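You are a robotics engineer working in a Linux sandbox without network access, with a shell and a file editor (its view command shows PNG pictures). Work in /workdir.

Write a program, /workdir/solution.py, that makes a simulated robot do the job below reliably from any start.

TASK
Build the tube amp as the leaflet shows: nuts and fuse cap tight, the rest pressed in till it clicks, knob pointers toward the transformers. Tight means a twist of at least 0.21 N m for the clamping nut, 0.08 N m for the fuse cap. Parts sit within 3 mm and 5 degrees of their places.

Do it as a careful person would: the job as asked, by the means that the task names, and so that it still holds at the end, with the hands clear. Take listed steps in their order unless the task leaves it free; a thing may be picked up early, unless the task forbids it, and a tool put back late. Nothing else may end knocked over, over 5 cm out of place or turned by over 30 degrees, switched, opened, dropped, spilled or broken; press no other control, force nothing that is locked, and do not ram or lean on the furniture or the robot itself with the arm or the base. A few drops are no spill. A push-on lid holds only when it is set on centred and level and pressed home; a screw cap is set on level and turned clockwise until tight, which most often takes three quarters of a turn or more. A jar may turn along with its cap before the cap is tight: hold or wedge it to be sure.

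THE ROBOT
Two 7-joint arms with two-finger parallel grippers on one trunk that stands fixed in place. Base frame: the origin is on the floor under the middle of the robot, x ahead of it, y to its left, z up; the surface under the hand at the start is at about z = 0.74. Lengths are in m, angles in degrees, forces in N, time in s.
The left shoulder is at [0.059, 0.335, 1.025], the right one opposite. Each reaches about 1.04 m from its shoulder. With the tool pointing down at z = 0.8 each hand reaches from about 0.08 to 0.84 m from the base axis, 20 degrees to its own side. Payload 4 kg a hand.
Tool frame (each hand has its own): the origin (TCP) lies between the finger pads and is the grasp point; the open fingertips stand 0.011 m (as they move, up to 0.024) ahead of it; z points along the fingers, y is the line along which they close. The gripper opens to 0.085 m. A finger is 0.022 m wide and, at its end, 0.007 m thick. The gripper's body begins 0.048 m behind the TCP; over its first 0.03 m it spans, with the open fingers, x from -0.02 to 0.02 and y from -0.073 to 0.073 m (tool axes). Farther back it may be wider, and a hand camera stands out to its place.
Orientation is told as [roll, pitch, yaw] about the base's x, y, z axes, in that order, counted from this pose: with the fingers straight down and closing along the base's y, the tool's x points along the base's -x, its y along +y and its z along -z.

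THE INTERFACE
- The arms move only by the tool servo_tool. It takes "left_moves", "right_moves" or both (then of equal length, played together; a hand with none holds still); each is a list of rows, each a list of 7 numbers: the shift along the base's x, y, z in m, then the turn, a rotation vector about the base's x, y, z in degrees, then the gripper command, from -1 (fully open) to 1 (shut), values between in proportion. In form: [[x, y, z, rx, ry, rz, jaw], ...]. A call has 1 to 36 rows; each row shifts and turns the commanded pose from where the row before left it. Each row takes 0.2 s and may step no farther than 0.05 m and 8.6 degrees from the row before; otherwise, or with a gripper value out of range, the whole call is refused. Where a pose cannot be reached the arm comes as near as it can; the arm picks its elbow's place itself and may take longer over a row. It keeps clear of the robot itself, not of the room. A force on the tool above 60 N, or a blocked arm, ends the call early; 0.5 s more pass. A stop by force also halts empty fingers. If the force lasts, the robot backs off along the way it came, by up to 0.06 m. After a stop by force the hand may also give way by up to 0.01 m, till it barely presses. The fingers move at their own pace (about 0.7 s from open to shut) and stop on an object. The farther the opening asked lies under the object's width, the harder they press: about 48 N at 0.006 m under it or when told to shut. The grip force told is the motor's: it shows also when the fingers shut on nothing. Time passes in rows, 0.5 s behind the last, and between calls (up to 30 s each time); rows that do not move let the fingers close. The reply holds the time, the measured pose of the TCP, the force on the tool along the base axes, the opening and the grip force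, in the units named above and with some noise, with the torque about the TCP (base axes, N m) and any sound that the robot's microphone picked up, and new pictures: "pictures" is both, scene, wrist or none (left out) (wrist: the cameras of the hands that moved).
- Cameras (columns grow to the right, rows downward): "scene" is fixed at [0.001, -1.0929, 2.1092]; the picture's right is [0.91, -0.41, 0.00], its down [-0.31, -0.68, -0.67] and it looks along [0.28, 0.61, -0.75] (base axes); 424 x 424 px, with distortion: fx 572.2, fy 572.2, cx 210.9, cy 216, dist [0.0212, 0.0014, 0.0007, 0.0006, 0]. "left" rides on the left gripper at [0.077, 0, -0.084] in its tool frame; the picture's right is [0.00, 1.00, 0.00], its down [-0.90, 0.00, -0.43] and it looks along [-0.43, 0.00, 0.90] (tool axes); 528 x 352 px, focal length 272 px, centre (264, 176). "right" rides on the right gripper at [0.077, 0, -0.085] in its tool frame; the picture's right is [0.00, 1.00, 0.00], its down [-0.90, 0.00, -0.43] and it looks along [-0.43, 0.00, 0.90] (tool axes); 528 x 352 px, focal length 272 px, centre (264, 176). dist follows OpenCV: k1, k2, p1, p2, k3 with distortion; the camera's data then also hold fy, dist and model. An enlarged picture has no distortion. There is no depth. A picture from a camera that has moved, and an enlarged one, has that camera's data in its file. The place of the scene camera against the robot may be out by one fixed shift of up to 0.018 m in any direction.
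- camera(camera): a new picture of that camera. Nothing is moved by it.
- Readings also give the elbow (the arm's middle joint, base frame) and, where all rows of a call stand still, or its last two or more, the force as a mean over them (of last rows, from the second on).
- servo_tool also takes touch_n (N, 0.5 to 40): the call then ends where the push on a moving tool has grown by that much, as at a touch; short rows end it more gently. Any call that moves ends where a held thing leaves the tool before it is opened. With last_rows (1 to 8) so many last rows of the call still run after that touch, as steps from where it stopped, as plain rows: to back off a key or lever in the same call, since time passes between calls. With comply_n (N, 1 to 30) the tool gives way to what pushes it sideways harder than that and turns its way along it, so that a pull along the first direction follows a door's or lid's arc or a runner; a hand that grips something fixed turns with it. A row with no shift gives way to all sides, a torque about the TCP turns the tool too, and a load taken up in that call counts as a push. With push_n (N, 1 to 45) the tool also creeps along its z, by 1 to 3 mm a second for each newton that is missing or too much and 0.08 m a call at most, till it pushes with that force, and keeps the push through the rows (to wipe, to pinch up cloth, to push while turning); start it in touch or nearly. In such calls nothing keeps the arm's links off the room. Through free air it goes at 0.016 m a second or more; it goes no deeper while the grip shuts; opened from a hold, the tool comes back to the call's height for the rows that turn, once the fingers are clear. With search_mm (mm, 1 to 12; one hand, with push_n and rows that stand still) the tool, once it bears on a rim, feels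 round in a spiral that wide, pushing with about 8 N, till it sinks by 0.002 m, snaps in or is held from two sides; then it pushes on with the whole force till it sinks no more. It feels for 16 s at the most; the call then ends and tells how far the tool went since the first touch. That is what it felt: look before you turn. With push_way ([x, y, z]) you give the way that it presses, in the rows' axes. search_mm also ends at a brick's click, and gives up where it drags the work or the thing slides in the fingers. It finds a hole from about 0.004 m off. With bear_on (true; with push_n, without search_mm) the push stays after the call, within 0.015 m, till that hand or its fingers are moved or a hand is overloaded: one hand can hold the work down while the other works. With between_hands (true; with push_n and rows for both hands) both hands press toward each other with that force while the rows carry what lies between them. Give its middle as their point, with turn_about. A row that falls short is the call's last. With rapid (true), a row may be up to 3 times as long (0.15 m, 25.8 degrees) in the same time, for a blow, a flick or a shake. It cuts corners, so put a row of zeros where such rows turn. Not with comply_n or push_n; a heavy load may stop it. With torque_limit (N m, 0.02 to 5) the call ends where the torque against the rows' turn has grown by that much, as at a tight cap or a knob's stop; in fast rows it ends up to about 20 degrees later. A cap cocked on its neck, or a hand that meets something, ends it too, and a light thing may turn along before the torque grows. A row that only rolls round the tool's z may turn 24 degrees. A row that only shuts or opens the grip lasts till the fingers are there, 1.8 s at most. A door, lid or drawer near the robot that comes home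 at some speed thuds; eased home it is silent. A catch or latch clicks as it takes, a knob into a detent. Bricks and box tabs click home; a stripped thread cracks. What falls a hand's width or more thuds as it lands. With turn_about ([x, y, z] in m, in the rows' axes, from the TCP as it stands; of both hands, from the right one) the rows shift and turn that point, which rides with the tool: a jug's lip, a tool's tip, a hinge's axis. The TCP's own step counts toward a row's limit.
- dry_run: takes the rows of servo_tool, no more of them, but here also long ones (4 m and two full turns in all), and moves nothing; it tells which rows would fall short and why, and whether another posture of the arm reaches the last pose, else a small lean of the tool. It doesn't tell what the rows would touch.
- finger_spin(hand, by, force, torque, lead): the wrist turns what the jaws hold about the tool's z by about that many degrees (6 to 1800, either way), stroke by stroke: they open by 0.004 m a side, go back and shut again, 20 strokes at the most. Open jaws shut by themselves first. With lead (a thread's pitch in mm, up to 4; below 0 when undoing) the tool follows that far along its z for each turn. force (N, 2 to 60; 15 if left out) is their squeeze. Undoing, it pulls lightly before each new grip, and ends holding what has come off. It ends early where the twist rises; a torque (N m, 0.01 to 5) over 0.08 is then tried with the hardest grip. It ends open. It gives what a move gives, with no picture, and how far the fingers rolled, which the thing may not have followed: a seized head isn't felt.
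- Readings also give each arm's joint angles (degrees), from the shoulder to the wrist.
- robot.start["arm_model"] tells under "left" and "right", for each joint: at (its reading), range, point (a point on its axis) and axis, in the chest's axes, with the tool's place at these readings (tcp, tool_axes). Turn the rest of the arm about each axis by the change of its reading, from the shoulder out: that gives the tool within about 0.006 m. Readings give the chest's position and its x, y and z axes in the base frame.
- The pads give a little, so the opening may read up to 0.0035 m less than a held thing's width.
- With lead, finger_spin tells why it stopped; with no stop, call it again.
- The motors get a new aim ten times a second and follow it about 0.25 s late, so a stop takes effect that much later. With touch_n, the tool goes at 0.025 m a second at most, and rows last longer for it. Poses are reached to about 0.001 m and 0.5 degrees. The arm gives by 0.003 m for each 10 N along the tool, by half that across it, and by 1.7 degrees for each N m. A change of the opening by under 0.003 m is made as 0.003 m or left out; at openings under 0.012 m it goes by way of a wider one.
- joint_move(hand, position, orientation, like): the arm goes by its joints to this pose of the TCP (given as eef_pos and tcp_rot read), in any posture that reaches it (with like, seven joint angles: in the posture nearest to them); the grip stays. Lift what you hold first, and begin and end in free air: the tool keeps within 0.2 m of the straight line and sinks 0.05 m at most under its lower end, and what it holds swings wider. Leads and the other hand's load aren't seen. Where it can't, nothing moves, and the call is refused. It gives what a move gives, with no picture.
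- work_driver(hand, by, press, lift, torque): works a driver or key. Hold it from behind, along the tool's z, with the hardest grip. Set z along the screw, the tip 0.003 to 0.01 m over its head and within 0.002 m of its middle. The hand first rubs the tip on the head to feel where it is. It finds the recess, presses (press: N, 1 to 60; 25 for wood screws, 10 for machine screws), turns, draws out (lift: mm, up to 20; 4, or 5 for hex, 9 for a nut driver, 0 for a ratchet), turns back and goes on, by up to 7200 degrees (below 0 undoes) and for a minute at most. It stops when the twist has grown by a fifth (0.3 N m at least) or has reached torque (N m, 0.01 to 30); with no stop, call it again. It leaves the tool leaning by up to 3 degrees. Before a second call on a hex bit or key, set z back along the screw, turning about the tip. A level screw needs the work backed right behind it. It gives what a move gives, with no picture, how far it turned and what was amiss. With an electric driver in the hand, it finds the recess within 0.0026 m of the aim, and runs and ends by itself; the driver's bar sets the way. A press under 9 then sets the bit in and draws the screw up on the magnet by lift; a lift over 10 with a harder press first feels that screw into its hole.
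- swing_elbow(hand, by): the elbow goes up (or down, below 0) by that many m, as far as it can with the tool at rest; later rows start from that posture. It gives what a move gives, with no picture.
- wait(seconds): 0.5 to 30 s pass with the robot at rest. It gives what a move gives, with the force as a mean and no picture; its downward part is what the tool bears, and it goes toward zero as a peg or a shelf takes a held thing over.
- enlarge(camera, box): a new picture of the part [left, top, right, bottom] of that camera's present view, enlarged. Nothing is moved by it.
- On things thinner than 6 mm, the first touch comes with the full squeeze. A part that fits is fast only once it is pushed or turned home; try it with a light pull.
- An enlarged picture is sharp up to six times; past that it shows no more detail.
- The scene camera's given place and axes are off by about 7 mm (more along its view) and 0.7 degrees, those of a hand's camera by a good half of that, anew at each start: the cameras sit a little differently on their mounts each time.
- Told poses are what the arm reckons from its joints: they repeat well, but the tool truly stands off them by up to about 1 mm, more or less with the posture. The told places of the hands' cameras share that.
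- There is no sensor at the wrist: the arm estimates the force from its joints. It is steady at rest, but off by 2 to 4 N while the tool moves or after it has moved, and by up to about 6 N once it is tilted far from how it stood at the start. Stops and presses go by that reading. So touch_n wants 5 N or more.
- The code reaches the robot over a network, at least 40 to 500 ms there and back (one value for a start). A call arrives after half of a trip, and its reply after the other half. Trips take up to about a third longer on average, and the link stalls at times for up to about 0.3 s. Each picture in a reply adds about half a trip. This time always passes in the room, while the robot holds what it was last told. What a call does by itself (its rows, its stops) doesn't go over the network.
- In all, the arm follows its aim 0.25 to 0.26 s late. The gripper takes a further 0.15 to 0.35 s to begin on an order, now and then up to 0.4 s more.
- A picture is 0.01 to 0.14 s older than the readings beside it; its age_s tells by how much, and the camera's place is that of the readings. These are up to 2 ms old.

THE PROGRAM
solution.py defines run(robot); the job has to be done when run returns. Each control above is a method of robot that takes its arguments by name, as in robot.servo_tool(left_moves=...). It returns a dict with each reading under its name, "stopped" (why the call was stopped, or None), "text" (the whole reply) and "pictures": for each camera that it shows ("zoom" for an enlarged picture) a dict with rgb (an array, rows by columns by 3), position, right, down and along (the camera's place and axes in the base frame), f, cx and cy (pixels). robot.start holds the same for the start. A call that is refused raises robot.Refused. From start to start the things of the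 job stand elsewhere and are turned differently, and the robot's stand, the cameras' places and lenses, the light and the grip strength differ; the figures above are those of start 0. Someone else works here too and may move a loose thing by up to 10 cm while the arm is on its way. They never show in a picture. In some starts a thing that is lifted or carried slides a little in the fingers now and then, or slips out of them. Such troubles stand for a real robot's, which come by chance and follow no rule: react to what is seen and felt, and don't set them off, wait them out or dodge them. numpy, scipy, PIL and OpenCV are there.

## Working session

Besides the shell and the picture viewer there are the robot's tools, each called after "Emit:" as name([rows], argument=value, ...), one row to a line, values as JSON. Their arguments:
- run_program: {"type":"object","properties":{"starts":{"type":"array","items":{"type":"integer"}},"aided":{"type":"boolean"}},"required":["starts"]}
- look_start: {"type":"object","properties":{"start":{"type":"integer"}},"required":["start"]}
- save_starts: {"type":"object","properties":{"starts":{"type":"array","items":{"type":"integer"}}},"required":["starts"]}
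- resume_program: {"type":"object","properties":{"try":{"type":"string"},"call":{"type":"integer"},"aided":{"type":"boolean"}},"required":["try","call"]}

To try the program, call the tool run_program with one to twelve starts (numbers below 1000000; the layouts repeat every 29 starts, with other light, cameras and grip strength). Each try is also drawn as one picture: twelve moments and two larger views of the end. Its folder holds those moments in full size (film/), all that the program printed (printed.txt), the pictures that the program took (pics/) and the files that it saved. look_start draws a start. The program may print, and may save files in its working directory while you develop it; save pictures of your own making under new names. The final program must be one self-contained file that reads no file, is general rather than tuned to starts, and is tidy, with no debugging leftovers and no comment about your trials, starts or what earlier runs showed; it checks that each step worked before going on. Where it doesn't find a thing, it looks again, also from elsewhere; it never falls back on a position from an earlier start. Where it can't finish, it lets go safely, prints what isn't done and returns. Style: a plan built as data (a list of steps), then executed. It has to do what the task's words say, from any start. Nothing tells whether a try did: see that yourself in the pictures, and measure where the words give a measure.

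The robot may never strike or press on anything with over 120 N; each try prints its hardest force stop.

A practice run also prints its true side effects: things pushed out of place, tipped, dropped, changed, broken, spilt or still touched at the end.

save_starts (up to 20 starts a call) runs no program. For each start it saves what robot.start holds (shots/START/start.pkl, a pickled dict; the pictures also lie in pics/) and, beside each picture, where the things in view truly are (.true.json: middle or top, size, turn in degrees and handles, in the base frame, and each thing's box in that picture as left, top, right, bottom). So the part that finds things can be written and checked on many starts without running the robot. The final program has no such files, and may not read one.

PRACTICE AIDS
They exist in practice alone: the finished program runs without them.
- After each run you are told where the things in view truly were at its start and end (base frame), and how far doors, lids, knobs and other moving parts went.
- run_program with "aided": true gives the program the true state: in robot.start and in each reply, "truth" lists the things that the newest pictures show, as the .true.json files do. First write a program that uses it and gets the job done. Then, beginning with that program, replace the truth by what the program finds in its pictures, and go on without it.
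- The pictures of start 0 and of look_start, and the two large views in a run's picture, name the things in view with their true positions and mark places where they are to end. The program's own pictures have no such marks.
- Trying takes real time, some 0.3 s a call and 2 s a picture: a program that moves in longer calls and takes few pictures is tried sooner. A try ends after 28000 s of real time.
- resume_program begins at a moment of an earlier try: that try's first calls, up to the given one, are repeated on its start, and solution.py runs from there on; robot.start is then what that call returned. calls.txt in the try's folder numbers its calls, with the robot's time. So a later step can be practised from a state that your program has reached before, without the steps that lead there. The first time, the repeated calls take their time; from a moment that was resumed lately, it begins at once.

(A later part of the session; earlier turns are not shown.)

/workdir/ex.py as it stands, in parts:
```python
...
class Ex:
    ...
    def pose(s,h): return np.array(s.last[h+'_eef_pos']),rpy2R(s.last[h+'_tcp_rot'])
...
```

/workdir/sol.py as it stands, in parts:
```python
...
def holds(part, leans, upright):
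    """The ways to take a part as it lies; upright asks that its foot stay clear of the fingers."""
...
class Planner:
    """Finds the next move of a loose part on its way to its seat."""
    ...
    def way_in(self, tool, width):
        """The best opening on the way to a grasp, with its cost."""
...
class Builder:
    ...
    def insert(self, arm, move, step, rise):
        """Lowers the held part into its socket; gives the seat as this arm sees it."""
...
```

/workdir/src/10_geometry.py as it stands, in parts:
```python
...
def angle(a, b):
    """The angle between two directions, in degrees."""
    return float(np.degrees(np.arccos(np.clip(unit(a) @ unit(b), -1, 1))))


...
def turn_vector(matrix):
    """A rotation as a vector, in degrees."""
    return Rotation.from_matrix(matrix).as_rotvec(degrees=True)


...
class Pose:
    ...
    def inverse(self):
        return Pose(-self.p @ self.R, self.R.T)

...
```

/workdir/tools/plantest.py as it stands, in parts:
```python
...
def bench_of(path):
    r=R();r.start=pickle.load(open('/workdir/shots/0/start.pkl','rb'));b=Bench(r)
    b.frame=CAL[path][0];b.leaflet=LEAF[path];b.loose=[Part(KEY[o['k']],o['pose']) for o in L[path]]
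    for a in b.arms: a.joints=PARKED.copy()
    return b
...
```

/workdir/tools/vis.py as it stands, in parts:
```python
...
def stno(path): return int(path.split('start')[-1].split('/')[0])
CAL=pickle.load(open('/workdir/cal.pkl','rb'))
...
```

```bash
cd /workdir && cat src/30_edges.py src/55_spotter.py src/60_finding.py tools/plantest.py tools/runs.py tools/vis.py build.py
```

```text
# ---------------------------------------------------------------- fitting outlines to pictures

class Picture:
    """A picture from a hand camera, with the state of that hand."""

    def __init__(self, data, side, tool, opening, mount, target=None):
        self.rgb, self.side, self.tool, self.opening = data["rgb"], side, tool, opening
        self.target = target
        self.f, self.centre = data["f"], np.array([data["cx"], data["cy"]]) - 0.5
        u, _, v = np.linalg.svd(np.column_stack([data["right"], data["down"], data["along"]]))
        self.told = Pose(data["position"], u @ v)
        self.eye = self.told @ mount
        self.cover = Group([(hand_shadow(opening), tool)])

    def pixels(self, points):
        local = self.eye.inner(points)
        return local[..., :2] / np.maximum(local[..., 2:], 1e-4) * self.f + self.centre

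    def shows(self, points, border=3):
        at = self.pixels(points)
        inside = ((at > border) & (at < PICTURE - 1 - border)).all(1)
        return inside & ~self.cover.hides(points, self.eye.p)

    def mask(self):
        cells = np.moveaxis(np.mgrid[:PICTURE[0] // 8 + 2, :PICTURE[1] // 8 + 2], 0, -1) * 8 - 4
        rays = np.dstack([(cells - self.centre) / self.f, np.ones(cells.shape[:2])])
        return self.shows(self.eye.outer(0.3 * rays.reshape(-1, 3))).reshape(cells.shape[:2])

    def unmasked(self, points):
        """As shows(), but coarser, and quick for any number of points."""
        at = np.clip(self.pixels(points) / 8 + 1, 0, np.array(self.mask.shape) - 1).astype(int)
        return self.mask[at[..., 0], at[..., 1]]

    def colours(self, points, blur):
        """The colours where a grid of points appears, blurred by so many pixels."""
        image = self.rgb.astype(np.float32)
        if blur > 0.5:
            image = cv2.GaussianBlur(image, (0, 0), blur)
        at = self.pixels(points).astype(np.float32).reshape(len(points), -1, 2)
        colours = cv2.remap(image, at, None, cv2.INTER_LINEAR, borderMode=cv2.BORDER_REPLICATE)
        return colours.reshape(points.shape)


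class Trace:
    """The edges that a picture shows on both sides of an expected outline."""
    SAMPLES = 21

    def __init__(self, picture, points, tangents, reach):
        across = np.cross(unit(points - picture.eye.p), tangents)
        usable = (np.linalg.norm(across, axis=1) > 0.3) & picture.shows(points)
        self.points, self.across = points[usable], unit(across[usable])
        self.offsets = self.strengths = np.zeros((0, self.SAMPLES - 4))
        self.pixel = 0.0
        if not usable.any():
            return
        self.pixel = np.median(picture.eye.inner(self.points)[:, 2]) / picture.f
        step = max(reach / (self.SAMPLES // 2 - 2), 0.5 * self.pixel)
        offsets = (np.arange(self.SAMPLES) - self.SAMPLES // 2) * step
        along = np.array([-1, 0, 1]) * max(0.6 * MM, self.pixel)
        grid = (self.points[:, None, None] + self.across[:, None, None] * offsets[:, None, None]
                + tangents[usable][:, None, None] * along[:, None])
        colours = picture.colours(grid, max(0.6 * step, 0.12 * MM) / self.pixel).mean(2)
        rise = np.linalg.norm(colours[:, 2:] - colours[:, :-2], axis=2)
        before, here, after = rise[:, :-2], rise[:, 1:-1], rise[:, 2:]
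        peak = (here > before) & (here >= after)
        fraction = (after - before) / np.maximum(2 * (2 * here - before - after), 1e-6)
        self.offsets = offsets[2:-2] + step * fraction * peak
        contrast = here / (colours[:, 2:-2].mean(2) + 40) * max(1, 0.8 * self.pixel / step)
        self.strengths = peak * contrast ** 2 / (contrast ** 2 + 0.1 * contrast + 0.008)

    def rows(self, frame):
        """How far each point moves across the outline as the frame is nudged."""
        moment = np.cross(self.points - frame.p, self.across)
        return np.hstack([self.across @ frame.R, moment @ frame.R])

    def support(self, within=0.4 * MM):
        """For each point, how clear an edge lies on it."""
        width = max(within, 0.7 * self.pixel)
        return (self.strengths * np.exp(-0.5 * (self.offsets / width) ** 2)).max(1)


def trace_solid(picture, solid, pose, reach, around=None):
    """Traces the visible outline of a solid; around holds whatever else may hide it."""
    eye = pose.inner(picture.eye.p)
    points, tangents = solid.outline(eye, np.clip(solid.reach / 14, 1.0 * MM, 3 * MM))
    seen = ~solid.hides(points, eye)
    points, tangents = pose.outer(points[seen]), tangents[seen] @ pose.R.T
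    if around is not None:
        seen = ~around.hides(points, picture.eye.p)
        points, tangents = points[seen], tangents[seen]
    return Trace(picture, points, tangents, reach)


def best_guess(rows, offsets, strengths, spreads, reach):
    """A random search for the change that lays the outline on the most edges."""
    grid = np.linspace(-1.25, 1.25, 41) * reach
    width = reach / 8
    table = (strengths[..., None] * np.exp(-0.5 * ((offsets[..., None] - grid) / width) ** 2)).max(1)
    random = np.random.default_rng(0)
    effect = np.abs(rows).max(0) + 1e-9
    mean, shape = np.zeros(len(spreads)), np.diag(np.minimum(spreads, 0.5 * reach / effect))
    for _ in range(5):
        guesses = mean + random.standard_normal((240, len(shape))) @ shape
        cells = np.clip(np.rint((guesses @ rows.T - grid[0]) / (grid[1] - grid[0])), 0, 40)
        scores = table[np.arange(len(rows)), cells.astype(int)].sum(1)
        scores -= 0.004 * len(rows) * ((guesses / spreads) ** 2).sum(1)
        best = guesses[np.argsort(-scores)[:16]]
        mean = best[:6].mean(0)
        shape = (best - mean) / 3.5
    return mean


def settle(rows, offsets, strengths, spreads, drift, widths, change):
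    """Least squares that draws each point to the edges near it.

    drift is how far the unknowns already stand from their expected values, spreads how far they may.
    Returns their change and its covariance.
    """
    for width in widths:
        misses = offsets - (rows @ change)[:, None]
        pulls = strengths * np.exp(-0.5 * (misses / width) ** 2)
        total = pulls.sum(1) + 1e-9
        targets = (pulls * offsets).sum(1) / total
        weights = total / (total + 0.25) / (2 * width) ** 2
        normal = (rows.T * weights) @ rows + np.diag(spreads ** -2.0)
        change = np.linalg.solve(normal, rows.T @ (weights * targets) - drift / spreads ** 2)
    return change, np.linalg.inv(normal)


@dataclass
class Fit:
    pose: Pose
    support: float
    points: int
    doubt: np.ndarray


def fit_solid(solid, pose, pictures, spreads, reach=4 * MM, around=None, wobble=0.25 * MM):
    """Refines a solid's pose in several pictures.

    spreads tells how far it may be off along (mm) and about (degrees) its own axes;
    wobble is the error in each picture's own place.
    """
    spreads = np.array(spreads, float) * np.repeat([MM, np.radians(1)], 3)
    spreads = np.concatenate([spreads, np.full(2 * len(pictures), wobble)])
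    drift = np.zeros(len(spreads))
    for stage, span in enumerate(np.maximum([reach, reach / 2, reach / 4, 0], 1.2 * MM)):
        traces = [trace_solid(picture, solid, pose, span, around) for picture in pictures]
        own = np.repeat(np.eye(len(pictures)), [len(t.points) for t in traces], axis=0)
        if len(own) < 12:
            return Fit(pose, 0.0, len(own), spreads[:6])
        sideways = np.vstack([t.across @ p.eye.R[:, :2] for t, p in zip(traces, pictures)])
        sideways = (own[:, :, None] * sideways[:, None]).reshape(len(own), -1)
        rows = np.hstack([np.vstack([t.rows(pose) for t in traces]), sideways])
        offsets = np.vstack([t.offsets for t in traces]) - (sideways @ drift[6:])[:, None]
        strengths = np.vstack([t.strengths for t in traces])
        change = np.zeros(len(spreads))
        if stage == 0:
            change[:6] = best_guess(rows[:, :6], offsets, strengths, spreads[:6], span)
        finest = max(0.25 * MM, 0.5 * min(t.pixel for t in traces if t.pixel))
        widths = np.geomspace(max(span / 4, 1.5 * finest), max(span / 10, finest), 6)
        change, covariance = settle(rows, offsets, strengths, spreads, drift, widths, change)
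        pose, drift = pose.nudged(change), drift + change
    misses = (offsets - (rows @ change)[:, None]) / (1.5 * finest)
    support = (strengths * np.exp(-0.5 * misses ** 2)).max(1).mean()
    return Fit(pose, float(support), len(rows), np.sqrt(np.diag(covariance)[:6]))
# ---------------------------------------------------------------- spotting parts in a picture

LAYERS = [(5, 2, 1, 6), (3, 2, 1, 12), (3, 1, 1, 12), (3, 2, 1, 24), (3, 1, 1, 24), (3, 1, 2, 24),
          (3, 1, 3, 24), (3, 1, 1, 24), (1, 1, 1, 32)]      # kernel, stride, dilation, fields
LABELS = KINDS + [MIDDLE_OCTAL]
TILE_PIXEL, TILE_CELL = 0.75 * MM, 8


@dataclass(eq=False)
class Sighting:
    """Something seen along a ray, with a guess at its axis."""
    label: object
    score: float
    picture: Picture
    ray: np.ndarray
    line: np.ndarray        # the axis as an outer product, which has no sign
    way: np.ndarray         # the evidence for its sign

    def miss(self, point):
        return np.linalg.norm(np.cross(point - self.picture.eye.p, self.ray))


class Spotter:
    """A small convolutional net whose kernels work in all four quarter turns.

    For each cell of a picture it tells which part has its middle there, and how its axis points.
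    """

    def __init__(self):
        stream = io.BytesIO(zlib.decompress(base64.b85decode("".join(WEIGHTS.split()))))

        def take(*shape):
            scale = np.frombuffer(stream.read(4), np.float32)
            return np.frombuffer(stream.read(int(np.prod(shape))), np.int8).reshape(shape) * scale

        self.kernels, turns, before = [], 1, 3
        for size, _, _, fields in LAYERS:
            kernel = take(size, size, turns, before, fields)
            turned = np.stack([np.rot90(np.roll(kernel, k, 2), k) for k in range(4)], 4)
            self.kernels.append((turned.reshape(-1, 4 * fields), np.tile(take(fields), 4)))
            turns, before = 4, fields
        self.head = take(4 * before, len(LABELS) + 11), take(len(LABELS) + 11)

    def maps(self, tile):
        level = np.log(tile.astype(np.float32) + 24)
        grey = level.mean(2)
        x = 2 * (grey - cv2.blur(grey, (81, 81)))[..., None] + 4 * (level - grey[..., None])
        for (size, stride, dilation, _), (kernel, bias) in zip(LAYERS, self.kernels):
            pad = dilation * (size // 2)
            padded = np.pad(x, ((pad, pad), (pad, pad), (0, 0)))
            windows = np.lib.stride_tricks.sliding_window_view(padded, (2 * pad + 1,) * 2, (0, 1))
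            windows = windows[::stride, ::stride, :, ::dilation, ::dilation].transpose(0, 1, 3, 4, 2)
            y = (windows.reshape(-1, len(kernel)) @ kernel + bias).reshape(*windows.shape[:2], -1)
            x = np.maximum(y + x if y.shape == x.shape else y, 0)
        return x @ self.head[0] + self.head[1]

    def sightings(self, picture):
        """What the picture shows at about the distance of its target."""
        eye, target = picture.eye, picture.target
        view = axes(target - eye.p, eye.R[:, 0])
        focal = np.linalg.norm(target - eye.p) / TILE_PIXEL
        lens = np.array([[picture.f, 0, picture.centre[0]], [0, picture.f, picture.centre[1]], Z])
        onto = lens @ eye.R.T @ view @ np.diag([1, 1, focal])
        corners = np.linalg.solve(onto, [[0, PICTURE[0]] * 2, [0, 0, PICTURE[1], PICTURE[1]], [1] * 4])
        corners = np.clip(corners[:2] / corners[2], -200, 200)
        first, size = corners.min(1), np.ptp(corners, axis=1).astype(int)
        onto = onto @ np.array([[0.5, 0, first[0] - 0.25], [0, 0.5, first[1] - 0.25], Z])
        tile = cv2.warpPerspective(picture.rgb, onto, (2 * size).tolist(), borderValue=(90, 90, 90),
                                   flags=cv2.WARP_INVERSE_MAP | cv2.INTER_LINEAR)
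        maps = self.maps(cv2.resize(tile, size.tolist(), interpolation=cv2.INTER_AREA))
        heat = 0.5 + 0.5 * np.tanh(maps[..., :len(LABELS)] / 2)
        peaks = (heat > 0.2) & (heat == ndimage.maximum_filter(heat, (5, 5, 1)))
        found = []
        for row, column, k in np.argwhere(peaks):
            offset, way, line = np.split(maps[row, column, len(LABELS):], [2, 5])
            ray = unit(view @ [*(first + TILE_CELL * (offset + [column, row])), focal])
            if picture.shows(eye.p[None] + ray, 6)[0]:
                own = axes(ray, view[:, 0])
                line = own @ line[[[0, 1, 2], [1, 3, 4], [2, 4, 5]],] @ own.T
                found.append(Sighting(LABELS[k], heat[row, column, k], picture, ray, line, own @ way))
        return found


def meeting_point(sightings, level):
    """Where the rays come closest; a single ray ends at the given height."""
    normal, known = np.outer(Z, Z) * 1e-3, Z * level * 1e-3
    for sighting in sightings:
        across = np.eye(3) - np.outer(sighting.ray, sighting.ray)
        normal, known = normal + across, known + across @ sighting.picture.eye.p
    return np.linalg.solve(normal, known)


def common_axis(sightings):
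    axis = np.linalg.eigh(sum(s.line * s.score for s in sightings))[1][:, -1]
    return axis if sum(s.way * s.score for s in sightings) @ axis > 0 else -axis


def gather(sightings, level):
    """Splits sightings of one kind into those of the same thing; yields them with its place."""
    while sightings:
        options = []
        for two in itertools.combinations_with_replacement(sightings, 2):
            point = meeting_point(two, level)
            same = [s for s in sightings if s.miss(point) < 6 * MM]
            if same and -0.035 < point[2] - level < 0.13:
                worth = sum(s.score * (1 - (s.miss(point) / 0.009) ** 2) for s in same)
                options.append((worth - 3 * abs(point[2] - level), same))
        same = max(options, key=lambda option: option[0])[1]
        yield same, meeting_point(same, level)
        sightings = [s for s in sightings if s not in same]
# ---------------------------------------------------------------- finding things

@dataclass(eq=False)
class Part:
    kind: Kind
    pose: Pose
    trust: float = 0.0      # how likely it is to be there
    support: float = 0.0    # how well its outline lies on edges in the views
    sureness: float = 0.0   # the evidence that it is not the other way round
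    views: list = field(default_factory=lambda: [None])


def level(pose):
    return Pose(pose.p, axes(Z, pose.R[:, 0]))


def fit_chassis(guess, pictures, spreads, reach):
    fit = fit_solid(CHASSIS, guess, pictures[:1], spreads, reach)
    return fit_solid(CHASSIS, fit.pose, pictures, [3, 3, 3, 1, 1, 1], 2 * MM, wobble=0.01 * MM)


def solve_mount(views):
    """From the told camera and the chassis as fitted in each view: the true mount and the chassis."""
    start = level(views[0][1])

    def misfit(x):
        chassis, mount = start.nudged(x[:6]), Pose().nudged(x[6:])
        seen = [told @ mount @ told.inverse() @ fitted for told, fitted in views]
        errors = [[*(pose.p - chassis.p) / MM, *turn_vector(pose.R @ chassis.R.T)] for pose in seen]
        scaled = np.array(errors) / [0.3, 0.3, 0.3, 0.12, 0.12, 0.06]
        return np.concatenate([scaled.ravel(), x[3:5] / 0.001, x[6:9] / 0.004, x[9:] / 0.006])

    x = least_squares(misfit, np.zeros(12), x_scale=1e-3, loss="soft_l1", f_scale=2).x
    return Pose().nudged(x[6:]), level(start.nudged(x[:6]))


def fit_leaflet(chassis, pictures):
    """Finds the leaflet behind the chassis by its white margins and dark drawings."""
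    paper = [(y, z) for y in (-204, -100, 0, 100, 204) for z in range(20, 190, 15)]
    paper += [(y, 11) for y in range(-200, 201, 20)]
    other = [(y + dy, z) for y in (-150, -50, 50, 150) for dy in (-20, 0, 20) for z in (55, 142)]
    other += [(y, z) for y in (-220, 220) for z in range(10, 100, 15)]
    other += [(y, -6) for y in range(-200, 201, 20)]
    marks = np.array([(0, y, z) for y, z in paper + other]) * MM @ LEAFLET_LEAN.T
    signs = np.repeat([1.0, -1.0], [len(paper), len(other)])
    feet = np.mgrid[0.13:0.23:0.006, -0.17:0.17:0.006, TABLE_LEVEL:0:1].reshape(3, -1).T
    guesses = []
    for yaw in range(-16, 17, 2):
        points = chassis.outer(feet[:, None] + marks @ turn(Z, yaw).T)
        scores = np.zeros(len(feet))
        for picture in pictures:
            white, seen = np.log(picture.colours(points, 2)[..., 2] + 30), picture.unmasked(points)
            white -= ((white * seen).sum(1) / (seen.sum(1) + 1e-6))[:, None]
            scores += np.clip(white, -0.4, 0.4) * seen @ signs
        guesses.append((scores.max(), chassis @ Pose(feet[scores.argmax()], turn(Z, yaw))))
    guesses = [pose for _, pose in sorted(guesses, key=lambda guess: -guess[0])[:3]]
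    guesses += [guesses[0] @ place(0, column) for column in (-100.5, 100.5)]
    sheet, around = Group([(LEAFLET_LINES, Pose(R=LEAFLET_LEAN))]), Group([(CHASSIS, chassis)])
    fits = [fit_solid(sheet, guess, pictures, [5, 5, 0.5, 0.05, 0.05, 1.5], 8 * MM, around)
            for guess in guesses]
    return max(fits, key=lambda fit: fit.support)


def turn_to_pointer(pose, pictures):
    """Turns a knob's frame so that its x axis runs along the white pointer."""
    spins = np.arange(0, 360, 4)
    stroke = np.outer(np.linspace(3, 10, 8) * MM, X) + Z * KNOB.top
    points = pose.outer(np.array([stroke @ turn(Z, spin).T for spin in spins]))
    white = np.zeros(len(spins))
    for picture in pictures:
        if angle(picture.eye.p - pose.p, pose.z) < 75:
            shade = np.log(picture.colours(points, 0).mean((1, 2)) + 10)
            white += (shade - np.median(shade)) * picture.unmasked(points).all(1)
    return pose @ Pose(R=turn(Z, spins[white.argmax()]))


def fit_part(kind, guess, pictures, around, rough=True):
    """Fits a part to pictures, from a rough guess or from a pose that was fitted before."""
    spin = 5 if kind.symmetry else 0.01
    if kind in REVERSIBLE and guess.z[2] < 0:
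        guess = guess @ Pose(R=DOWN)
    if rough:
        spins = range(0, 180, 30) if kind is LINK else [0]
        shape = KNOB.body if kind is KNOB else kind.look
        fits = [fit_solid(shape, guess @ Pose(R=turn(Z, start)), pictures,
                          [3, 3, 3, 9, 9, 12 if kind is LINK else 0.01], 5 * MM, around)
                for start in spins]
        guess = max(fits, key=lambda fit: fit.support).pose
    if kind is KNOB:
        guess = turn_to_pointer(guess, pictures)
    fit = fit_solid(kind.look, guess, pictures, [1, 1, 1, 3, 3, spin], 2 * MM, around)
    if angle(fit.pose.z, Z) < 3:
        upright = fit_solid(kind.look, level(fit.pose), pictures, [1, 1, 1, 0.01, 0.01, spin],
                            1.2 * MM, around)
        if upright.support > fit.support - 0.03:
            return upright
    return fit
from vis import *
L=pickle.load(open('/workdir/labels.pkl','rb'));LEAF=pickle.load(open('/workdir/leaf.pkl','rb'))
class R: pass
def bench_of(path):
    r=R();r.start=pickle.load(open('/workdir/shots/0/start.pkl','rb'));b=Bench(r)
    b.frame=CAL[path][0];b.leaflet=LEAF[path];b.loose=[Part(KEY[o['k']],o['pose']) for o in L[path]]
    for a in b.arms: a.joints=PARKED.copy()
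    return b
if __name__=='__main__':
  for path in CAL:
    if len(sys.argv)>1 and str(stno(path)) not in sys.argv[1].split(','): continue
    b=bench_of(path);out=[];t0=time.time()
    for step in PLAN:
        c=[p for p in b.loose if p.kind is step.kind];part=c[0];s=step.kind.name.split()[-1][:5] if step.kind not in(SMALL_TUBE,POWER_TUBE,RECTIFIER) else step.kind.name[:5];s+=':'
        for k in range(4):
            m=Planner(b,part,step).next_move(k)
            if m is None: s+='NONE ';break
            b.active=m.arm;m.arm.joints=m.posture
            s+=f"{m.arm.side[0]}{m.hold.lean}{'F' if m.final else 'S' if m.goal.z[2]>.9 else 'L'}{m.cost:.0f} ";part.pose=m.goal
            if m.final: break
        part.pose=b.frame@step.seat;b.loose.remove(part);b.mounted.append(part);out.append(s)
    print(stno(path),f'{time.time()-t0:.0f}s',''.join(out),flush=True)
import sys,pickle,glob,re,cv2,numpy as np
sys.path.insert(0,'/workdir');sys.path.insert(0,'/workdir/tools')
from vis import *
import dev
np.set_printoptions(precision=2,suppress=True,linewidth=200)
class R: pass
def bench_at(run,i):
    r=R();r.start=pickle.load(open('/workdir/shots/0/start.pkl','rb'))
    try: r.start=pickle.load(open(f'/workdir/runs/{run}/start.pkl','rb'))
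    except OSError: r.start=pickle.load(open(f'/workdir/shots/{stno(run)}/start.pkl','rb'))
    b=Bench(r);dev.restore(b,f'/workdir/runs/{run}/state_{i}.pkl');return b
def lines(run): return open(f'/workdir/runs/{run}/log.txt').read().split('\n')
def nums(s): return np.array([float(x) for x in re.findall(r'-?\d+\.?\d*',s)])
mk=lambda L:[Part(KINDS[k],Pose(*q),t,s) for k,q,s,t in L]
def pics(run,want=lambda d:True):
    out=[];f=open(f'/workdir/runs/{run}/pics.pkl','rb');i=-1
    while True:
        try: d=pickle.load(f)
        except EOFError: return out
        i+=1;d['i']=i
        if not want(d): continue
        p,Rm=d['told']
        P=Picture(dict(rgb=cv2.imdecode(d['jpg'],1)[...,::-1].copy(),f=d['f'],cx=d['c'][0]+.5,cy=d['c'][1]+.5,right=Rm[:,0],down=Rm[:,1],along=Rm[:,2],position=p),d['side'],Pose(*d['tool']),d['opening'],Pose(*d['mount']),d['target'])
        P.i,P.n,P.by,P.load,P.loose,P.mounted,P.frame,P.run=i,d['n'],d['by'],d['load'] and mk([d['load']])[0],mk(d['loose']),mk(d['mounted']),Pose(*d['frame']),run
        out.append(P)
import sys,pickle,glob,json,time,cv2,numpy as np
sys.path.insert(0,'/workdir');sys.path.insert(0,'/workdir/tools')
from sol import *
import dat,ex
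from mont import mont
_u,_,_v=np.linalg.svd(ex.CAMR); CAM=Pose([0.076,0.0003,-0.0845],_u@_v)
def pics_of(path,mounts=None,tags=None):
    h,D=dat.load(path); out=[]; last={}
    for i,d in enumerate(D):
        if 'tp' in d: last[d['hand']]=d
        if tags and d['tag'] not in tags: continue
        l=last[d['hand']]; d['rgb']=dat.rgb(d); del d['png']
        p=Picture(d,d['hand'],Pose(l['tp'],ex.rpy2R(l['trot'])),l['width'],mounts[d['hand']] if mounts else Pose())
        p.tag=d['tag']; p.i=i; p.joints=l['joints']; out.append(p)
    return out
def draw(pic,items,k=2,around=None,crop=None,size=None,gain=1):
    im=pic.rgb[...,::-1]
    if gain!=1: im=np.clip(im*gain,0,255).astype(np.uint8)
    o=np.zeros(2)
    if crop is not None:
        c=pic.pixels(crop[0]); r=crop[1]*pic.f/pic.eye.inner(crop[0])[2]; k=size/(2*r); o=c-r+.5
        im=cv2.warpAffine(im,np.array([[k,0,-(o[0]-.5)*k-.5],[0,k,-(o[1]-.5)*k-.5]]),(size,size),flags=cv2.INTER_CUBIC)
    else: im=cv2.resize(im,None,fx=k,fy=k,interpolation=cv2.INTER_CUBIC)
    for it in items:
        solid,pose=it[:2]; col=it[2] if len(it)>2 else (0,255,0)
        t=trace_solid(pic,solid,pose,.001,around)
        for q,s in zip((pic.pixels(t.points)+.5-o)*k-.5,t.support()):
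            cv2.circle(im,(int(q[0]*16),int(q[1]*16)),13,col if s>.25 else (255,0,255),-1,cv2.LINE_AA,4)
    return im
def stno(path): return int(path.split('start')[-1].split('/')[0])
CAL=pickle.load(open('/workdir/cal.pkl','rb'))
def run_pics(path,tags=('wide','zoom','cal','calz','ov')): return pics_of('/workdir/'+path,CAL[path][1],tags)
def side_view(pic,pose,w,h,res=.0002):
    """image of the plane through the part's axis (horizontal in the image), facing the camera"""
    up=unit(np.cross(pic.eye.p-pose.p,pose.z))
    a,b=np.meshgrid((np.arange(w)-w/2+.5)*res,(h/2-.5-np.arange(h))*res)
    uv=pic.pixels(pose.p+a[...,None]*pose.z+b[...,None]*up).astype(np.float32)
    return cv2.remap(pic.rgb,uv,None,cv2.INTER_CUBIC)[...,::-1].copy()
def grid(im,res=.2,z0=0):
    h,w=im.shape[:2]; o=im.copy()
    for z in range(-100,101,5):
        x=int(w/2+(z-z0)/res); cv2.line(o,(x,0),(x,h),(0,255,255) if z%10==0 else (255,255,0),1)
        y=int(h/2+z/res); cv2.line(o,(0,y),(w,y),(0,255,255) if z%10==0 else (255,255,0),1)
    o=cv2.addWeighted(im,.8,o,.2,0)
    for z in range(-100,101,10): cv2.putText(o,str(z),(int(w/2+(z-z0)/res)-8,10),0,.35,(0,0,255),1)
    return o
KEY=dict(zip('transformer fuse nut cap capacitor jewel link knob small shield power rectifier'.split(),KINDS))
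def pick(P,c,around,n=8,margin=20):
    V=[p for p in P if p.shows(c[None],margin)[0] and not around.hides(c[None]+Z*.005,p.eye.p)[0] and angle(p.eye.p-c,Z)<62]
    out=[]
    while V and len(out)<n:
        sc=[np.linalg.norm(p.eye.p-c)/p.f/MM*(1+2*sum(np.exp(-(angle(p.eye.p-c,o.eye.p-c)/20)**2) for o in out)) for p in V]
        out.append(V.pop(int(np.argmin(sc))))
    return out
import glob,sys
out='\n\n'.join(open(f).read().rstrip('\n')+'\n' for f in sorted(glob.glob('/workdir/src/[0-9]*.py')))
open(sys.argv[1] if len(sys.argv)>1 else '/workdir/sol.py','w').write(out)
```

```bash
cd /workdir && ls runs/015_start4 runs/015_start4/film | head -60; awk '/=== step 18/,0' runs/015_start4/log.txt | cut -c1-260
```

```text
runs/015_start4:
calls.txt
film.png
log.txt
pics.pkl
printed.txt
solution.py
state_0.pkl
state_1.pkl
state_10.pkl
state_11.pkl
state_12.pkl
state_13.pkl
state_14.pkl
state_15.pkl
state_16.pkl
state_17.pkl
state_18.pkl
state_2.pkl
state_3.pkl
state_4.pkl
state_5.pkl
state_6.pkl
state_7.pkl
state_8.pkl
state_9.pkl
state_end.pkl
=== step 18 rectifier tube call 1046 t 2152 cpu 35 pic204
#1047 t2155 joint l   -> [517.5 300.2 906.1] w0.0 F [2. 1. 0.] q [  4  28   1  96   0  55 -93]  ['stops so far: 1, the hardest at 60 N']
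#1048 t2156 wait l  {'seconds': 0.5} -> [517.4 300.2 906. ] w0.0 F [2. 1. 0.]  ['stops so far: 1, the hardest at 60 N']
#1050 t2158 joint l   -> [488.7 325.4 900.9] w0.0 F [-1.  2. -0.] q [  -4   18    4  118  -24   31 -123]  ['stops so far: 1, the hardest at 60 N']
#1051 t2160 wait l  {'seconds': 0.5} -> [489.  325.2 901. ] w0.0 F [-1.  2. -0.]  ['stops so far: 1, the hardest at 60 N']
  inspect pic205 rectifier tube [ 52.4 258.4 -29.8] tilt 86 az -92 sup 0.41 sure 10.1 n2
  move left lean 60 cost 12.2 seat open 50 goal [-2.  0. 48.] up 1
#1053 t2164 joint l   -> [511.9 256.4 865.4] w0.0 F [-0.  2.  2.] q [  27   38    2   95   27   60 -126]  ['stops so far: 1, the hardest at 60 N']
#1054 t2166 servo l n1 [0. 0. 0.] j-0.18  -> [511.9 256.4 865.4] w50.4 F [-0.  2.  2.]  ['stops so far: 1, the hardest at 60 N']
#1056 t2168 servo l n5 [  2.2  23.9 -49.5] j-0.18  -> [513.7 280.3 815.7] w50.4 F [0. 1. 2.]  ['stops so far: 1, the hardest at 60 N']
#1057 t2170 servo l n5 [  1.   10.9 -22.5] j-0.18 {'touch_n': 10} -> [515.1 291.5 793.9] w50.4 F [1. 1. 1.]  ['stops so far: 1, the hardest at 60 N']
#1058 t2171 servo l n1 [0. 0. 0.] j1.00  -> [514.7 291.  793.2] w36.8 F [0. 0. 1.]  ['stops so far: 1, the hardest at 60 N']
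#1059 t2173 wait l  {'seconds': 0.5} -> [514.7 291.  793.2] w36.8 F [0. 0. 1.]  ['stops so far: 1, the hardest at 60 N']
#1060 t2174 servo l n3 [ 0.  0. 20.] j1.00  -> [515.1 291.  813.9] w36.8 F [ 1.  1. -0.]  ['stops so far: 1, the hardest at 60 N']
#1061 t2175 servo l n3 [ 0.  0. 50.] j1.00  -> [514.3 291.4 864.1] w36.8 F [0. 2. 1.]  ['stops so far: 1, the hardest at 60 N']
#1062 t2178 joint l   -> [391.8 175.4 931.1] w36.8 F [ 1.  2. -2.] q [ -3  28 -18 100 -12  70 -92]  ['stops so far: 1, the hardest at 60 N']
#1063 t2180 joint l   -> [ 390.1  109.8 1023.8] w36.8 F [ 2.  2. -3.] q [-12  24 -22  99 -33  76 -78]  ['stops so far: 1, the hardest at 60 N']
#1064 t2182 joint l   -> [450.4  76.  970.9] w36.8 F [-0.  0. -3.] q [-15  34 -18 112 -62  60 -42]  ['stops so far: 1, the hardest at 60 N']
#1065 t2185 servo l n8 [  0.   0. -78.] j1.00  -> [449.7  75.9 893.7] w36.8 F [ 2. -0. -4.]  ['stops so far: 1, the hardest at 60 N']
  load 0.36 0.36 [ 0.4 -0.2  0.2] [-0.  -0.4  0.1] [0.27 0.25] 0.38
  chassis 0.57 [ 0.29  0.31 -0.03]
#1068 t2187 servo l n7 [  0.5   0.1 -12.1] j1.00  -> [450.7  76.2 881.2] w36.8 F [ 2.  1. -3.]  ['stops so far: 1, the hardest at 60 N']
#1069 t2189 servo l n9 [ -0.1  -0.2 -16. ] j1.00 {'touch_n': 8} -> [450.4  76.6 870.9] w36.8 F [ 1.  1. -3.]  ['stops so far: 1, the hardest at 60 N', 'stopped in row 7 (left hand): the force on the tool changed by as much as was asked']
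  touch [-0.2  0.6  2.8] [-0.2  0.   0.5] False
#1070 t2190 servo l n3 [0. 0. 0.] j1.00  -> [450.4  76.6 870.9] w36.8 F [ 1.  1. -3.]  ['stops so far: 1, the hardest at 60 N']
  press [0. 0. 0.] 6.8 [0. 0. 0.] [-0.  -0.1  0. ] False
#1071 t2192 servo l n6 [ 0.  0. -6.] j1.00  -> [450.3  76.6 870.6] w36.8 F [ 0.  3. 10.]  ['stops so far: 1, the hardest at 60 N']
  press [-1.2  2.1 12.9] 6.5 [ 0.1  0.  -5.7] [-0.3 -0.2 -0. ] False
#1072 t2194 servo l n6 [-0.2  0.4 -6. ] j1.00  -> [450.2  76.6 870.5] w36.8 F [-1.  5. 23.]  ['stops so far: 1, the hardest at 60 N']
  press [-2.   3.9 26.2] 6.4 [ -0.    0.4 -11.6] [-0.3 -0.3 -0.1] False
#1073 t2196 servo l n5 [ 0.  -0.4 11.6] j1.00  -> [450.3  76.5 870.9] w36.8 F [ 2.  1. -3.]  ['stops so far: 1, the hardest at 60 N']
#1074 t2197 servo l n1 [0. 0. 0.] j-0.09  -> [450.2  76.6 870.8] w46.4 F [ 2.  1. -4.]  ['stops so far: 1, the hardest at 60 N']
#1075 t2198 wait l  {'seconds': 0.5} -> [450.2  76.5 870.9] w46.4 F [ 2.  1. -4.]  ['stops so far: 1, the hardest at 60 N']
#1076 t2200 servo l n6 [ 2.7 51.9 30. ] j-0.09  -> [452.9 128.3 900.5] w46.4 F [ 2.  0. -3.]  ['stops so far: 1, the hardest at 60 N']
#1077 t2201 servo l n1 [0. 0. 0.] j1.00  -> [451.6 126.7 903.2] w0.0 F [-0. -0.  0.]  ['stops so far: 1, the hardest at 60 N']
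#1078 t2202 joint l   -> [447.3 121.7 906.3] w0.0 F [ 1.  1. -3.] q [-18  42 -15 112 -57  60 -32]  ['stops so far: 1, the hardest at 60 N', 'stopped (left hand): the held thing left the tool; the commanded pose is now the measured one']
rectifier tube: the left arm was stopped: stopped (left hand): the held thing left the tool; the commanded pose is now the measured one
#1079 t2206 joint l   -> [466.5  83.  981.2] w0.0 F [ 1.  1. -1.] q [  9  29 -17  85 -11  70 -80]  ['stops so far: 1, the hardest at 60 N']
#1080 t2207 wait l  {'seconds': 0.5} -> [466.3  83.2 980.7] w0.0 F [ 1.  1. -2.]  ['stops so far: 1, the hardest at 60 N']
#1082 t2211 joint l   -> [442.   59.1 984.5] w0.0 F [-0.  1. -0.] q [ 22  26 -20  86   9  69 -13]  ['stops so far: 1, the hardest at 60 N']
#1083 t2212 wait l  {'seconds': 0.5} -> [442.1  59.1 984.5] w0.0 F [-1.  1. -1.]  ['stops so far: 1, the hardest at 60 N']
  inspect pic210 rectifier tube [-1.2  0.8 49.7] tilt 0 az 175 sup 0.38 sure 5.9 n2
  move left lean 0 cost 1.2 seat open 50 goal [-2.  0. 48.] up 1
#1085 t2222 joint l   -> [450.4  54.6 953. ] w0.0 F [-0.  2. -0.] q [ 22  29 -20  88  11  65 144]  ['stops so far: 1, the hardest at 60 N']
#1086 t2223 servo l n1 [0. 0. 0.] j-0.18  -> [450.3  54.6 952.9] w50.4 F [ 0.  2. -0.]  ['stops so far: 1, the hardest at 60 N']
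#1088 t2225 servo l n5 [  0.   -0.1 -54.9] j-0.18  -> [449.5  55.  897.3] w50.4 F [2. 0. 2.]  ['stops so far: 1, the hardest at 60 N']
#1089 t2227 servo l n5 [  0.  -0. -25.] j-0.18 {'touch_n': 10} -> [449.8  55.  873.4] w50.4 F [-1.  0. -0.]  ['stops so far: 1, the hardest at 60 N']
#1090 t2229 servo l n1 [0. 0. 0.] j1.00  -> [449.9  54.9 873.5] w37.6 F [-1.  1.  3.]  ['stops so far: 1, the hardest at 60 N']
#1091 t2230 wait l  {'seconds': 0.5} -> [450.   54.8 873.5] w37.6 F [-1.  1.  3.]  ['stops so far: 1, the hardest at 60 N']
#1092 t2231 servo l n3 [ 0.  0. 20.] j1.00  -> [449.5  55.  892.7] w37.6 F [ 1.  0. -0.]  ['stops so far: 1, the hardest at 60 N']
#1093 t2233 servo l n3 [ 0.  0. 50.] j1.00  -> [449.9  54.8 942.9] w37.6 F [ 0.  0. -1.]  ['stops so far: 1, the hardest at 60 N']
#1094 t2234 joint l   -> [449.1  54.5 975.3] w37.6 F [1. 1. 0.] q [ 22  28 -21  85  10  69 139]  ['stops so far: 1, the hardest at 60 N']
#1095 t2236 servo l n8 [  0.   0. -78.] j1.00  -> [448.5  54.2 897.1] w37.6 F [ 1.  0. -1.]  ['stops so far: 1, the hardest at 60 N']
  load 0.47 0.48 [-0.  -0.1 -0.1] [0.1 0.3 0. ] [0.32 0.35] 0.26
  chassis 0.53 [ 0.8   0.49 -0.01]
#1098 t2238 servo l n7 [  1.    0.3 -12.1] j1.00  -> [449.7  54.5 885.3] w37.6 F [1. 1. 0.]  ['stops so far: 1, the hardest at 60 N']
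#1099 t2240 servo l n9 [  0.2  -0.3 -16. ] j1.00 {'touch_n': 8} -> [449.4  54.6 873.3] w37.6 F [0. 1. 1.]  ['stops so far: 1, the hardest at 60 N', 'stopped in row 6 (left hand): the force on the tool changed by as much as was asked']
  touch [-0.5  0.4  1.4] [-0.1  0.6  1. ] False
#1100 t2242 servo l n3 [0. 0. 0.] j1.00  -> [449.4  54.6 873.3] w37.6 F [0. 1. 1.]  ['stops so far: 1, the hardest at 60 N']
  press [0. 0. 0.] 5.4 [0. 0. 0.] [-0.   0.   0.1] False
#1101 t2243 servo l n6 [ 0.  0. -6.] j1.00  -> [450.   54.3 873.1] w37.6 F [-2.  3. 12.]  ['stops so far: 1, the hardest at 60 N']
  press [-2.   1.6 10.6] 5.2 [-0.6  0.3 -5.8] [-0.  -0.1  0.1] False
#1102 t2245 servo l n6 [-0.4  0.3 -6. ] j1.00  -> [450.2  54.2 872.9] w37.6 F [-2.  4. 22.]  ['stops so far: 1, the hardest at 60 N']
  press [-3.   2.9 20.8] 5.0 [ -1.2   0.7 -11.6] [-0.  -0.4  0.1] False
#1103 t2247 servo l n4 [-0.6  0.6 -2.3] j1.00  -> [449.6  54.8 872. ] w37.6 F [-3.  4. 24.]  ['heard: snap', 'stops so far: 1, the hardest at 60 N']
  press [-3.4  2.6 23.5] 4.1 [ -1.2   0.7 -13. ] [-0.1 -0.6  0.1] False
#1104 t2248 servo l n5 [ 1.2 -0.7 13. ] j1.00  -> [449.8  54.7 872. ] w37.6 F [ 0.  1. -1.]  ['stops so far: 1, the hardest at 60 N']
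#1105 t2249 servo l n1 [0. 0. 0.] j-0.09  -> [449.8  54.7 872. ] w46.8 F [2. 1. 0.]  ['stops so far: 1, the hardest at 60 N']
#1106 t2250 wait l  {'seconds': 0.5} -> [449.8  54.7 872. ] w46.8 F [2. 1. 0.]  ['stops so far: 1, the hardest at 60 N']
#1107 t2252 servo l n7 [-0. -0. 60.] j-0.09  -> [449.8  54.7 932.2] w46.8 F [ 2.  0. -0.]  ['stops so far: 1, the hardest at 60 N']
#1108 t2254 servo l n1 [0. 0. 0.] j1.00  -> [449.8  54.7 931.9] w0.0 F [ 1.  0. -0.]  ['stops so far: 1, the hardest at 60 N']
#1109 t2256 joint l   -> [449.7  54.4 960.5] w0.0 F [0. 0. 2.] q [ 22  29 -20  87  10  66 136]  ['stops so far: 1, the hardest at 60 N']
#1110 t2257 servo l n5 [  0.   0. -25.] j1.00  -> [449.8  54.4 935.8] w0.0 F [ 0.  0. -2.]  ['stops so far: 1, the hardest at 60 N']
#1111 t2260 servo l n9 [  0.2  -0.2 -18. ] j1.00 {'touch_n': 7} -> [450.4  54.  921.2] w0.0 F [1. 1. 0.]  ['stops so far: 1, the hardest at 60 N', 'stopped in row 9 (left hand): the force on the tool changed by as much as was asked']
  top [ 0.4 -0.2 -0.2] [0.6 1.1 0.1]
#1112 t2261 servo l n3 [0. 0. 0.] j1.00  -> [450.5  53.9 921.2] w0.0 F [ 1.  1. -0.]  ['stops so far: 1, the hardest at 60 N']
  press [0. 0. 0.] 3.8 [-0.1  0.1  0. ] [ 0.  -0.1  0.1] False
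#1113 t2263 servo l n6 [ 0.  0. -6.] j1.00  -> [450.5  53.8 921.2] w0.0 F [-2.  3. 10.]  ['stops so far: 1, the hardest at 60 N']
  press [-2.5  2.2 10.8] 3.8 [-0.1  0.2 -6. ] [ 0.  -0.3  0.1] False
#1114 t2265 servo l n6 [-0.5  0.4 -6. ] j1.00  -> [450.4  53.8 921.1] w0.0 F [-3.  4. 21.]  ['stops so far: 1, the hardest at 60 N']
  press [-4.3  3.  21.6] 3.7 [ -0.5   0.6 -11.9] [-0.2 -0.5  0.1] False
#1115 t2266 servo l n6 [-0.9  0.6 -6. ] j1.00  -> [450.3  53.8 921.1] w0.0 F [-4.  6. 32.]  ['stops so far: 1, the hardest at 60 N']
  press [-5.2  5.4 32. ] 3.7 [ -1.3   1.2 -17.9] [-0.2 -0.8  0.1] False
#1116 t2268 servo l n6 [-1.   1.1 -6. ] j1.00  -> [450.2  53.9 921. ] w0.0 F [-5.  5. 42.]  ['stops so far: 1, the hardest at 60 N']
  press [-5.9  4.4 41.9] 3.6 [ -2.2   2.2 -23.8] [-0.4 -1.1  0.1] False
#1117 t2270 servo l n5 [-1.2  0.9 -3.4] j1.00  -> [450.1  53.9 921. ] w0.0 F [-4.  5. 46.]  ['stops so far: 1, the hardest at 60 N']
  press [-5.2  4.5 46.4] 3.6 [ -3.3   3.1 -27.2] [-0.5 -1.4  0.1] False
#1118 t2272 servo l n8 [ 3.3 -3.1 27.2] j1.00  -> [449.8  53.8 921.3] w0.0 F [0. 0. 0.]  ['stops so far: 1, the hardest at 60 N']
#1119 t2273 servo l n3 [-0.1  0.3 40.4] j1.00  -> [449.7  54.3 962. ] w0.0 F [2. 1. 1.]  ['stops so far: 1, the hardest at 60 N']
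#1120 t2274 joint l   -> [459.1  53.9 994.5] w0.0 F [ 1.  1. -1.] q [ 23  28 -19  82   9  72 138]  ['stops so far: 1, the hardest at 60 N']
#1121 t2276 wait l  {'seconds': 0.5} -> [458.8  53.9 993.6] w0.0 F [ 1.  1. -2.]  ['stops so far: 1, the hardest at 60 N']
#1123 t2281 joint l   -> [433.   25.4 989.1] w0.0 F [-1.  2.  1.] q [ 39  31 -17  79  26  80  59]  ['stops so far: 1, the hardest at 60 N']
#1124 t2282 wait l  {'seconds': 0.5} -> [433.1  25.5 989.2] w0.0 F [-1.  2.  1.]  ['stops so far: 1, the hardest at 60 N']
  seen [ 0.1 -0.2  0.4] 0.0 -0.0 0.37 False
END call 1125 t 2282 cpu 37ls: cannot access 'runs/015_start4/film': No such file or directory
```

```bash
cd /workdir && export OMP_NUM_THREADS=1 OPENBLAS_NUM_THREADS=1 && cat > /tmp/h.py <<'E'
import sys;sys.path.insert(0,'/workdir/tools')
from plantest import *
np.set_printoptions(precision=1,suppress=True,linewidth=200)
for path in CAL:
    b=bench_of(path);out=[]
    lf=b.frame.inverse()@b.leaflet
    for p in b.loose:
        q=b.frame.inverse()@p.pose
        pl=Planner(b,p,[s for s in PLAN if s.kind is p.kind][0])
        best=np.inf
        for h in sorted(holds(p,{0:0,15:0,**LYING_LEANS},False),key=lambda h:h.cost):
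            if h.cost>best: break
            best=min(best,h.cost+pl.way_in(p.pose@h.tool,h.width)[0])
        if best>2.5 or angle(q.z,Z)>110: out.append(f"   {p.kind.name} {q.p*1e3} tilt {angle(q.z,Z):.0f} az {np.degrees(np.arctan2(q.z[1],q.z[0])):.0f} best {best:.1f}")
    print(stno(path),'frame',b.frame.p[:2]*1e3,round(turn_vector(b.frame.R)[2]),'leaf',lf.p[:2]*1e3,round(turn_vector(lf.R)[2]));[print(o) for o in out]
E
python3 /tmp/h.py
```

```text
0 frame [597.2 -38.1] 6 leaf [ 178.5 -107.3] 7
   bridging link [-144.5 -382.4  -45.3] tilt 179 az -122 best 1.6
1 frame [545.8 133.2] 7 leaf [180.6 -58.6] 1
   tube shield [ 117.3 -111.3  -34.6] tilt 90 az 108 best 2.6
2 frame [524.4 -51.2] 5 leaf [180.9 -88.3] 2
3 frame [545.7   4.3] 5 leaf [179.9 -36. ] -5
   power tube [175.4  30.1 -45.9] tilt 92 az 88 best inf
4 frame [450.9  54. ] -3 leaf [177.5  21.5] 6
5 frame [534.5  18.1] -5 leaf [157.   -1.2] 0
6 frame [636.9 -28.4] 2 leaf [156.5  -1.4] 0
   tube shield [ 144.  -132.1  -45.8] tilt 90 az 90 best inf
   bridging link [   6.5 -174.2  -41.5] tilt 90 az -9 best inf
7 frame [530.1 -26.1] -6 leaf [198.4  49.2] -12
   can capacitor [  10.2 -180.1  -34.3] tilt 90 az -5 best 6.2
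   rectifier tube [ 46.2 257.2 -30.1] tilt 86 az 89 best 25.2
8 frame [488.9  31.3] 4 leaf [181.4  67.6] -5
   bridging link [-200.8 -192.   -48.6] tilt 66 az 45 best 2.8
9 frame [468.5   2.7] 3 leaf [194.  -22.6] 2
10 frame [524.3 -37.4] 5 leaf [176.6 -50.7] 3
   power tube [163.5  10.1 -45.5] tilt 90 az 93 best inf
   bridging link [ -13.1 -186.5  -41.8] tilt 89 az -108 best 10.6
11 frame [537.6 -77.9] -6 leaf [ 171.4 -134.7] 6
   clamping nut [-31.5 373.1 -47.3] tilt 33 az 92 best 3.4
   can capacitor [  12.9 -387.3  -46.3] tilt 90 az 59 best 12.4
12 frame [554.  119.1] 7 leaf [178.5 -35.8] 0
13 frame [ 554.3 -117.8] -4 leaf [176.6  59.3] 5
   small tube [  1.9 397.4 -50.5] tilt 89 az -40 best 12.0
14 frame [444.8 -81.5] 2 leaf [184.1 -73.5] -5
   bridging link [ -46.4 -341.1  -41. ] tilt 90 az 92 best 2.6
15 frame [527.7 -17.5] -4 leaf [195.7   9.7] -13
   bridging link [ -63.8 -179.8  -41.9] tilt 88 az 46 best 4.4
16 frame [532.8 -39.2] -3 leaf [187.  -70.2] 1
   power tube [173.5  24.4 -45.5] tilt 92 az 88 best inf
17 frame [493.2  79.8] 3 leaf [179.6  -5. ] 8
18 frame [566.5  43.2] -6 leaf [202.2  -7. ] -8
   can capacitor [ 143.7 -323.9  -38.1] tilt 112 az -1 best 0.0
   bridging link [ 154.2 -215.6  -44.9] tilt 179 az 33 best 1.6
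19 frame [541.   -0.9] -2 leaf [192.  -14.2] -2
20 frame [454.8   0.3] -4 leaf [186.6 -39.7] -1
   power tube [159.2 269.8 -39.6] tilt 101 az -28 best 2.7
   small tube [ 41.9 329.9 -37.9] tilt 92 az 91 best inf
   small tube [-48.1 370.8 -51.5] tilt 88 az -179 best inf
   tube shield [  25.2 -381.5  -40.5] tilt 104 az -116 best 7.0
21 frame [456.2 -60. ] -5 leaf [196.7  25.9] 3
   small tube [-30.9 369.5 -41.8] tilt 121 az 77 best 0.5
22 frame [490.4 -52.5] -6 leaf [199.    3.3] 1
   lamp jewel [ 169.6 -260.9  -52. ] tilt 179 az 18 best 0.6
23 frame [496.  -40.3] -6 leaf [ 181.4 -110. ] 2
   can capacitor [  -5.  -183.6  -34.8] tilt 90 az -175 best 5.2
   bridging link [-119.4 -220.2  -42.6] tilt 90 az 13 best 2.5
24 frame [503.9 -30.2] -2 leaf [197.9  -7.2] -1
25 frame [474.7  46.5] -2 leaf [175.   99.9] -1
26 frame [443.6  85.2] -2 leaf [198.3 -14.4] 9
27 frame [563.7 -66.4] -4 leaf [194.  -33.9] 2
28 frame [510.6  88.3] 4 leaf [161.2 -43.4] 0
   fuse [ 14.9 200.3 -32.8] tilt 1 az -43 best 16.9
30 frame [545.7 132.9] 7 leaf [180.6 -60.3] 1
   tube shield [ 117.2 -111.1  -33.8] tilt 90 az 108 best 2.8
```

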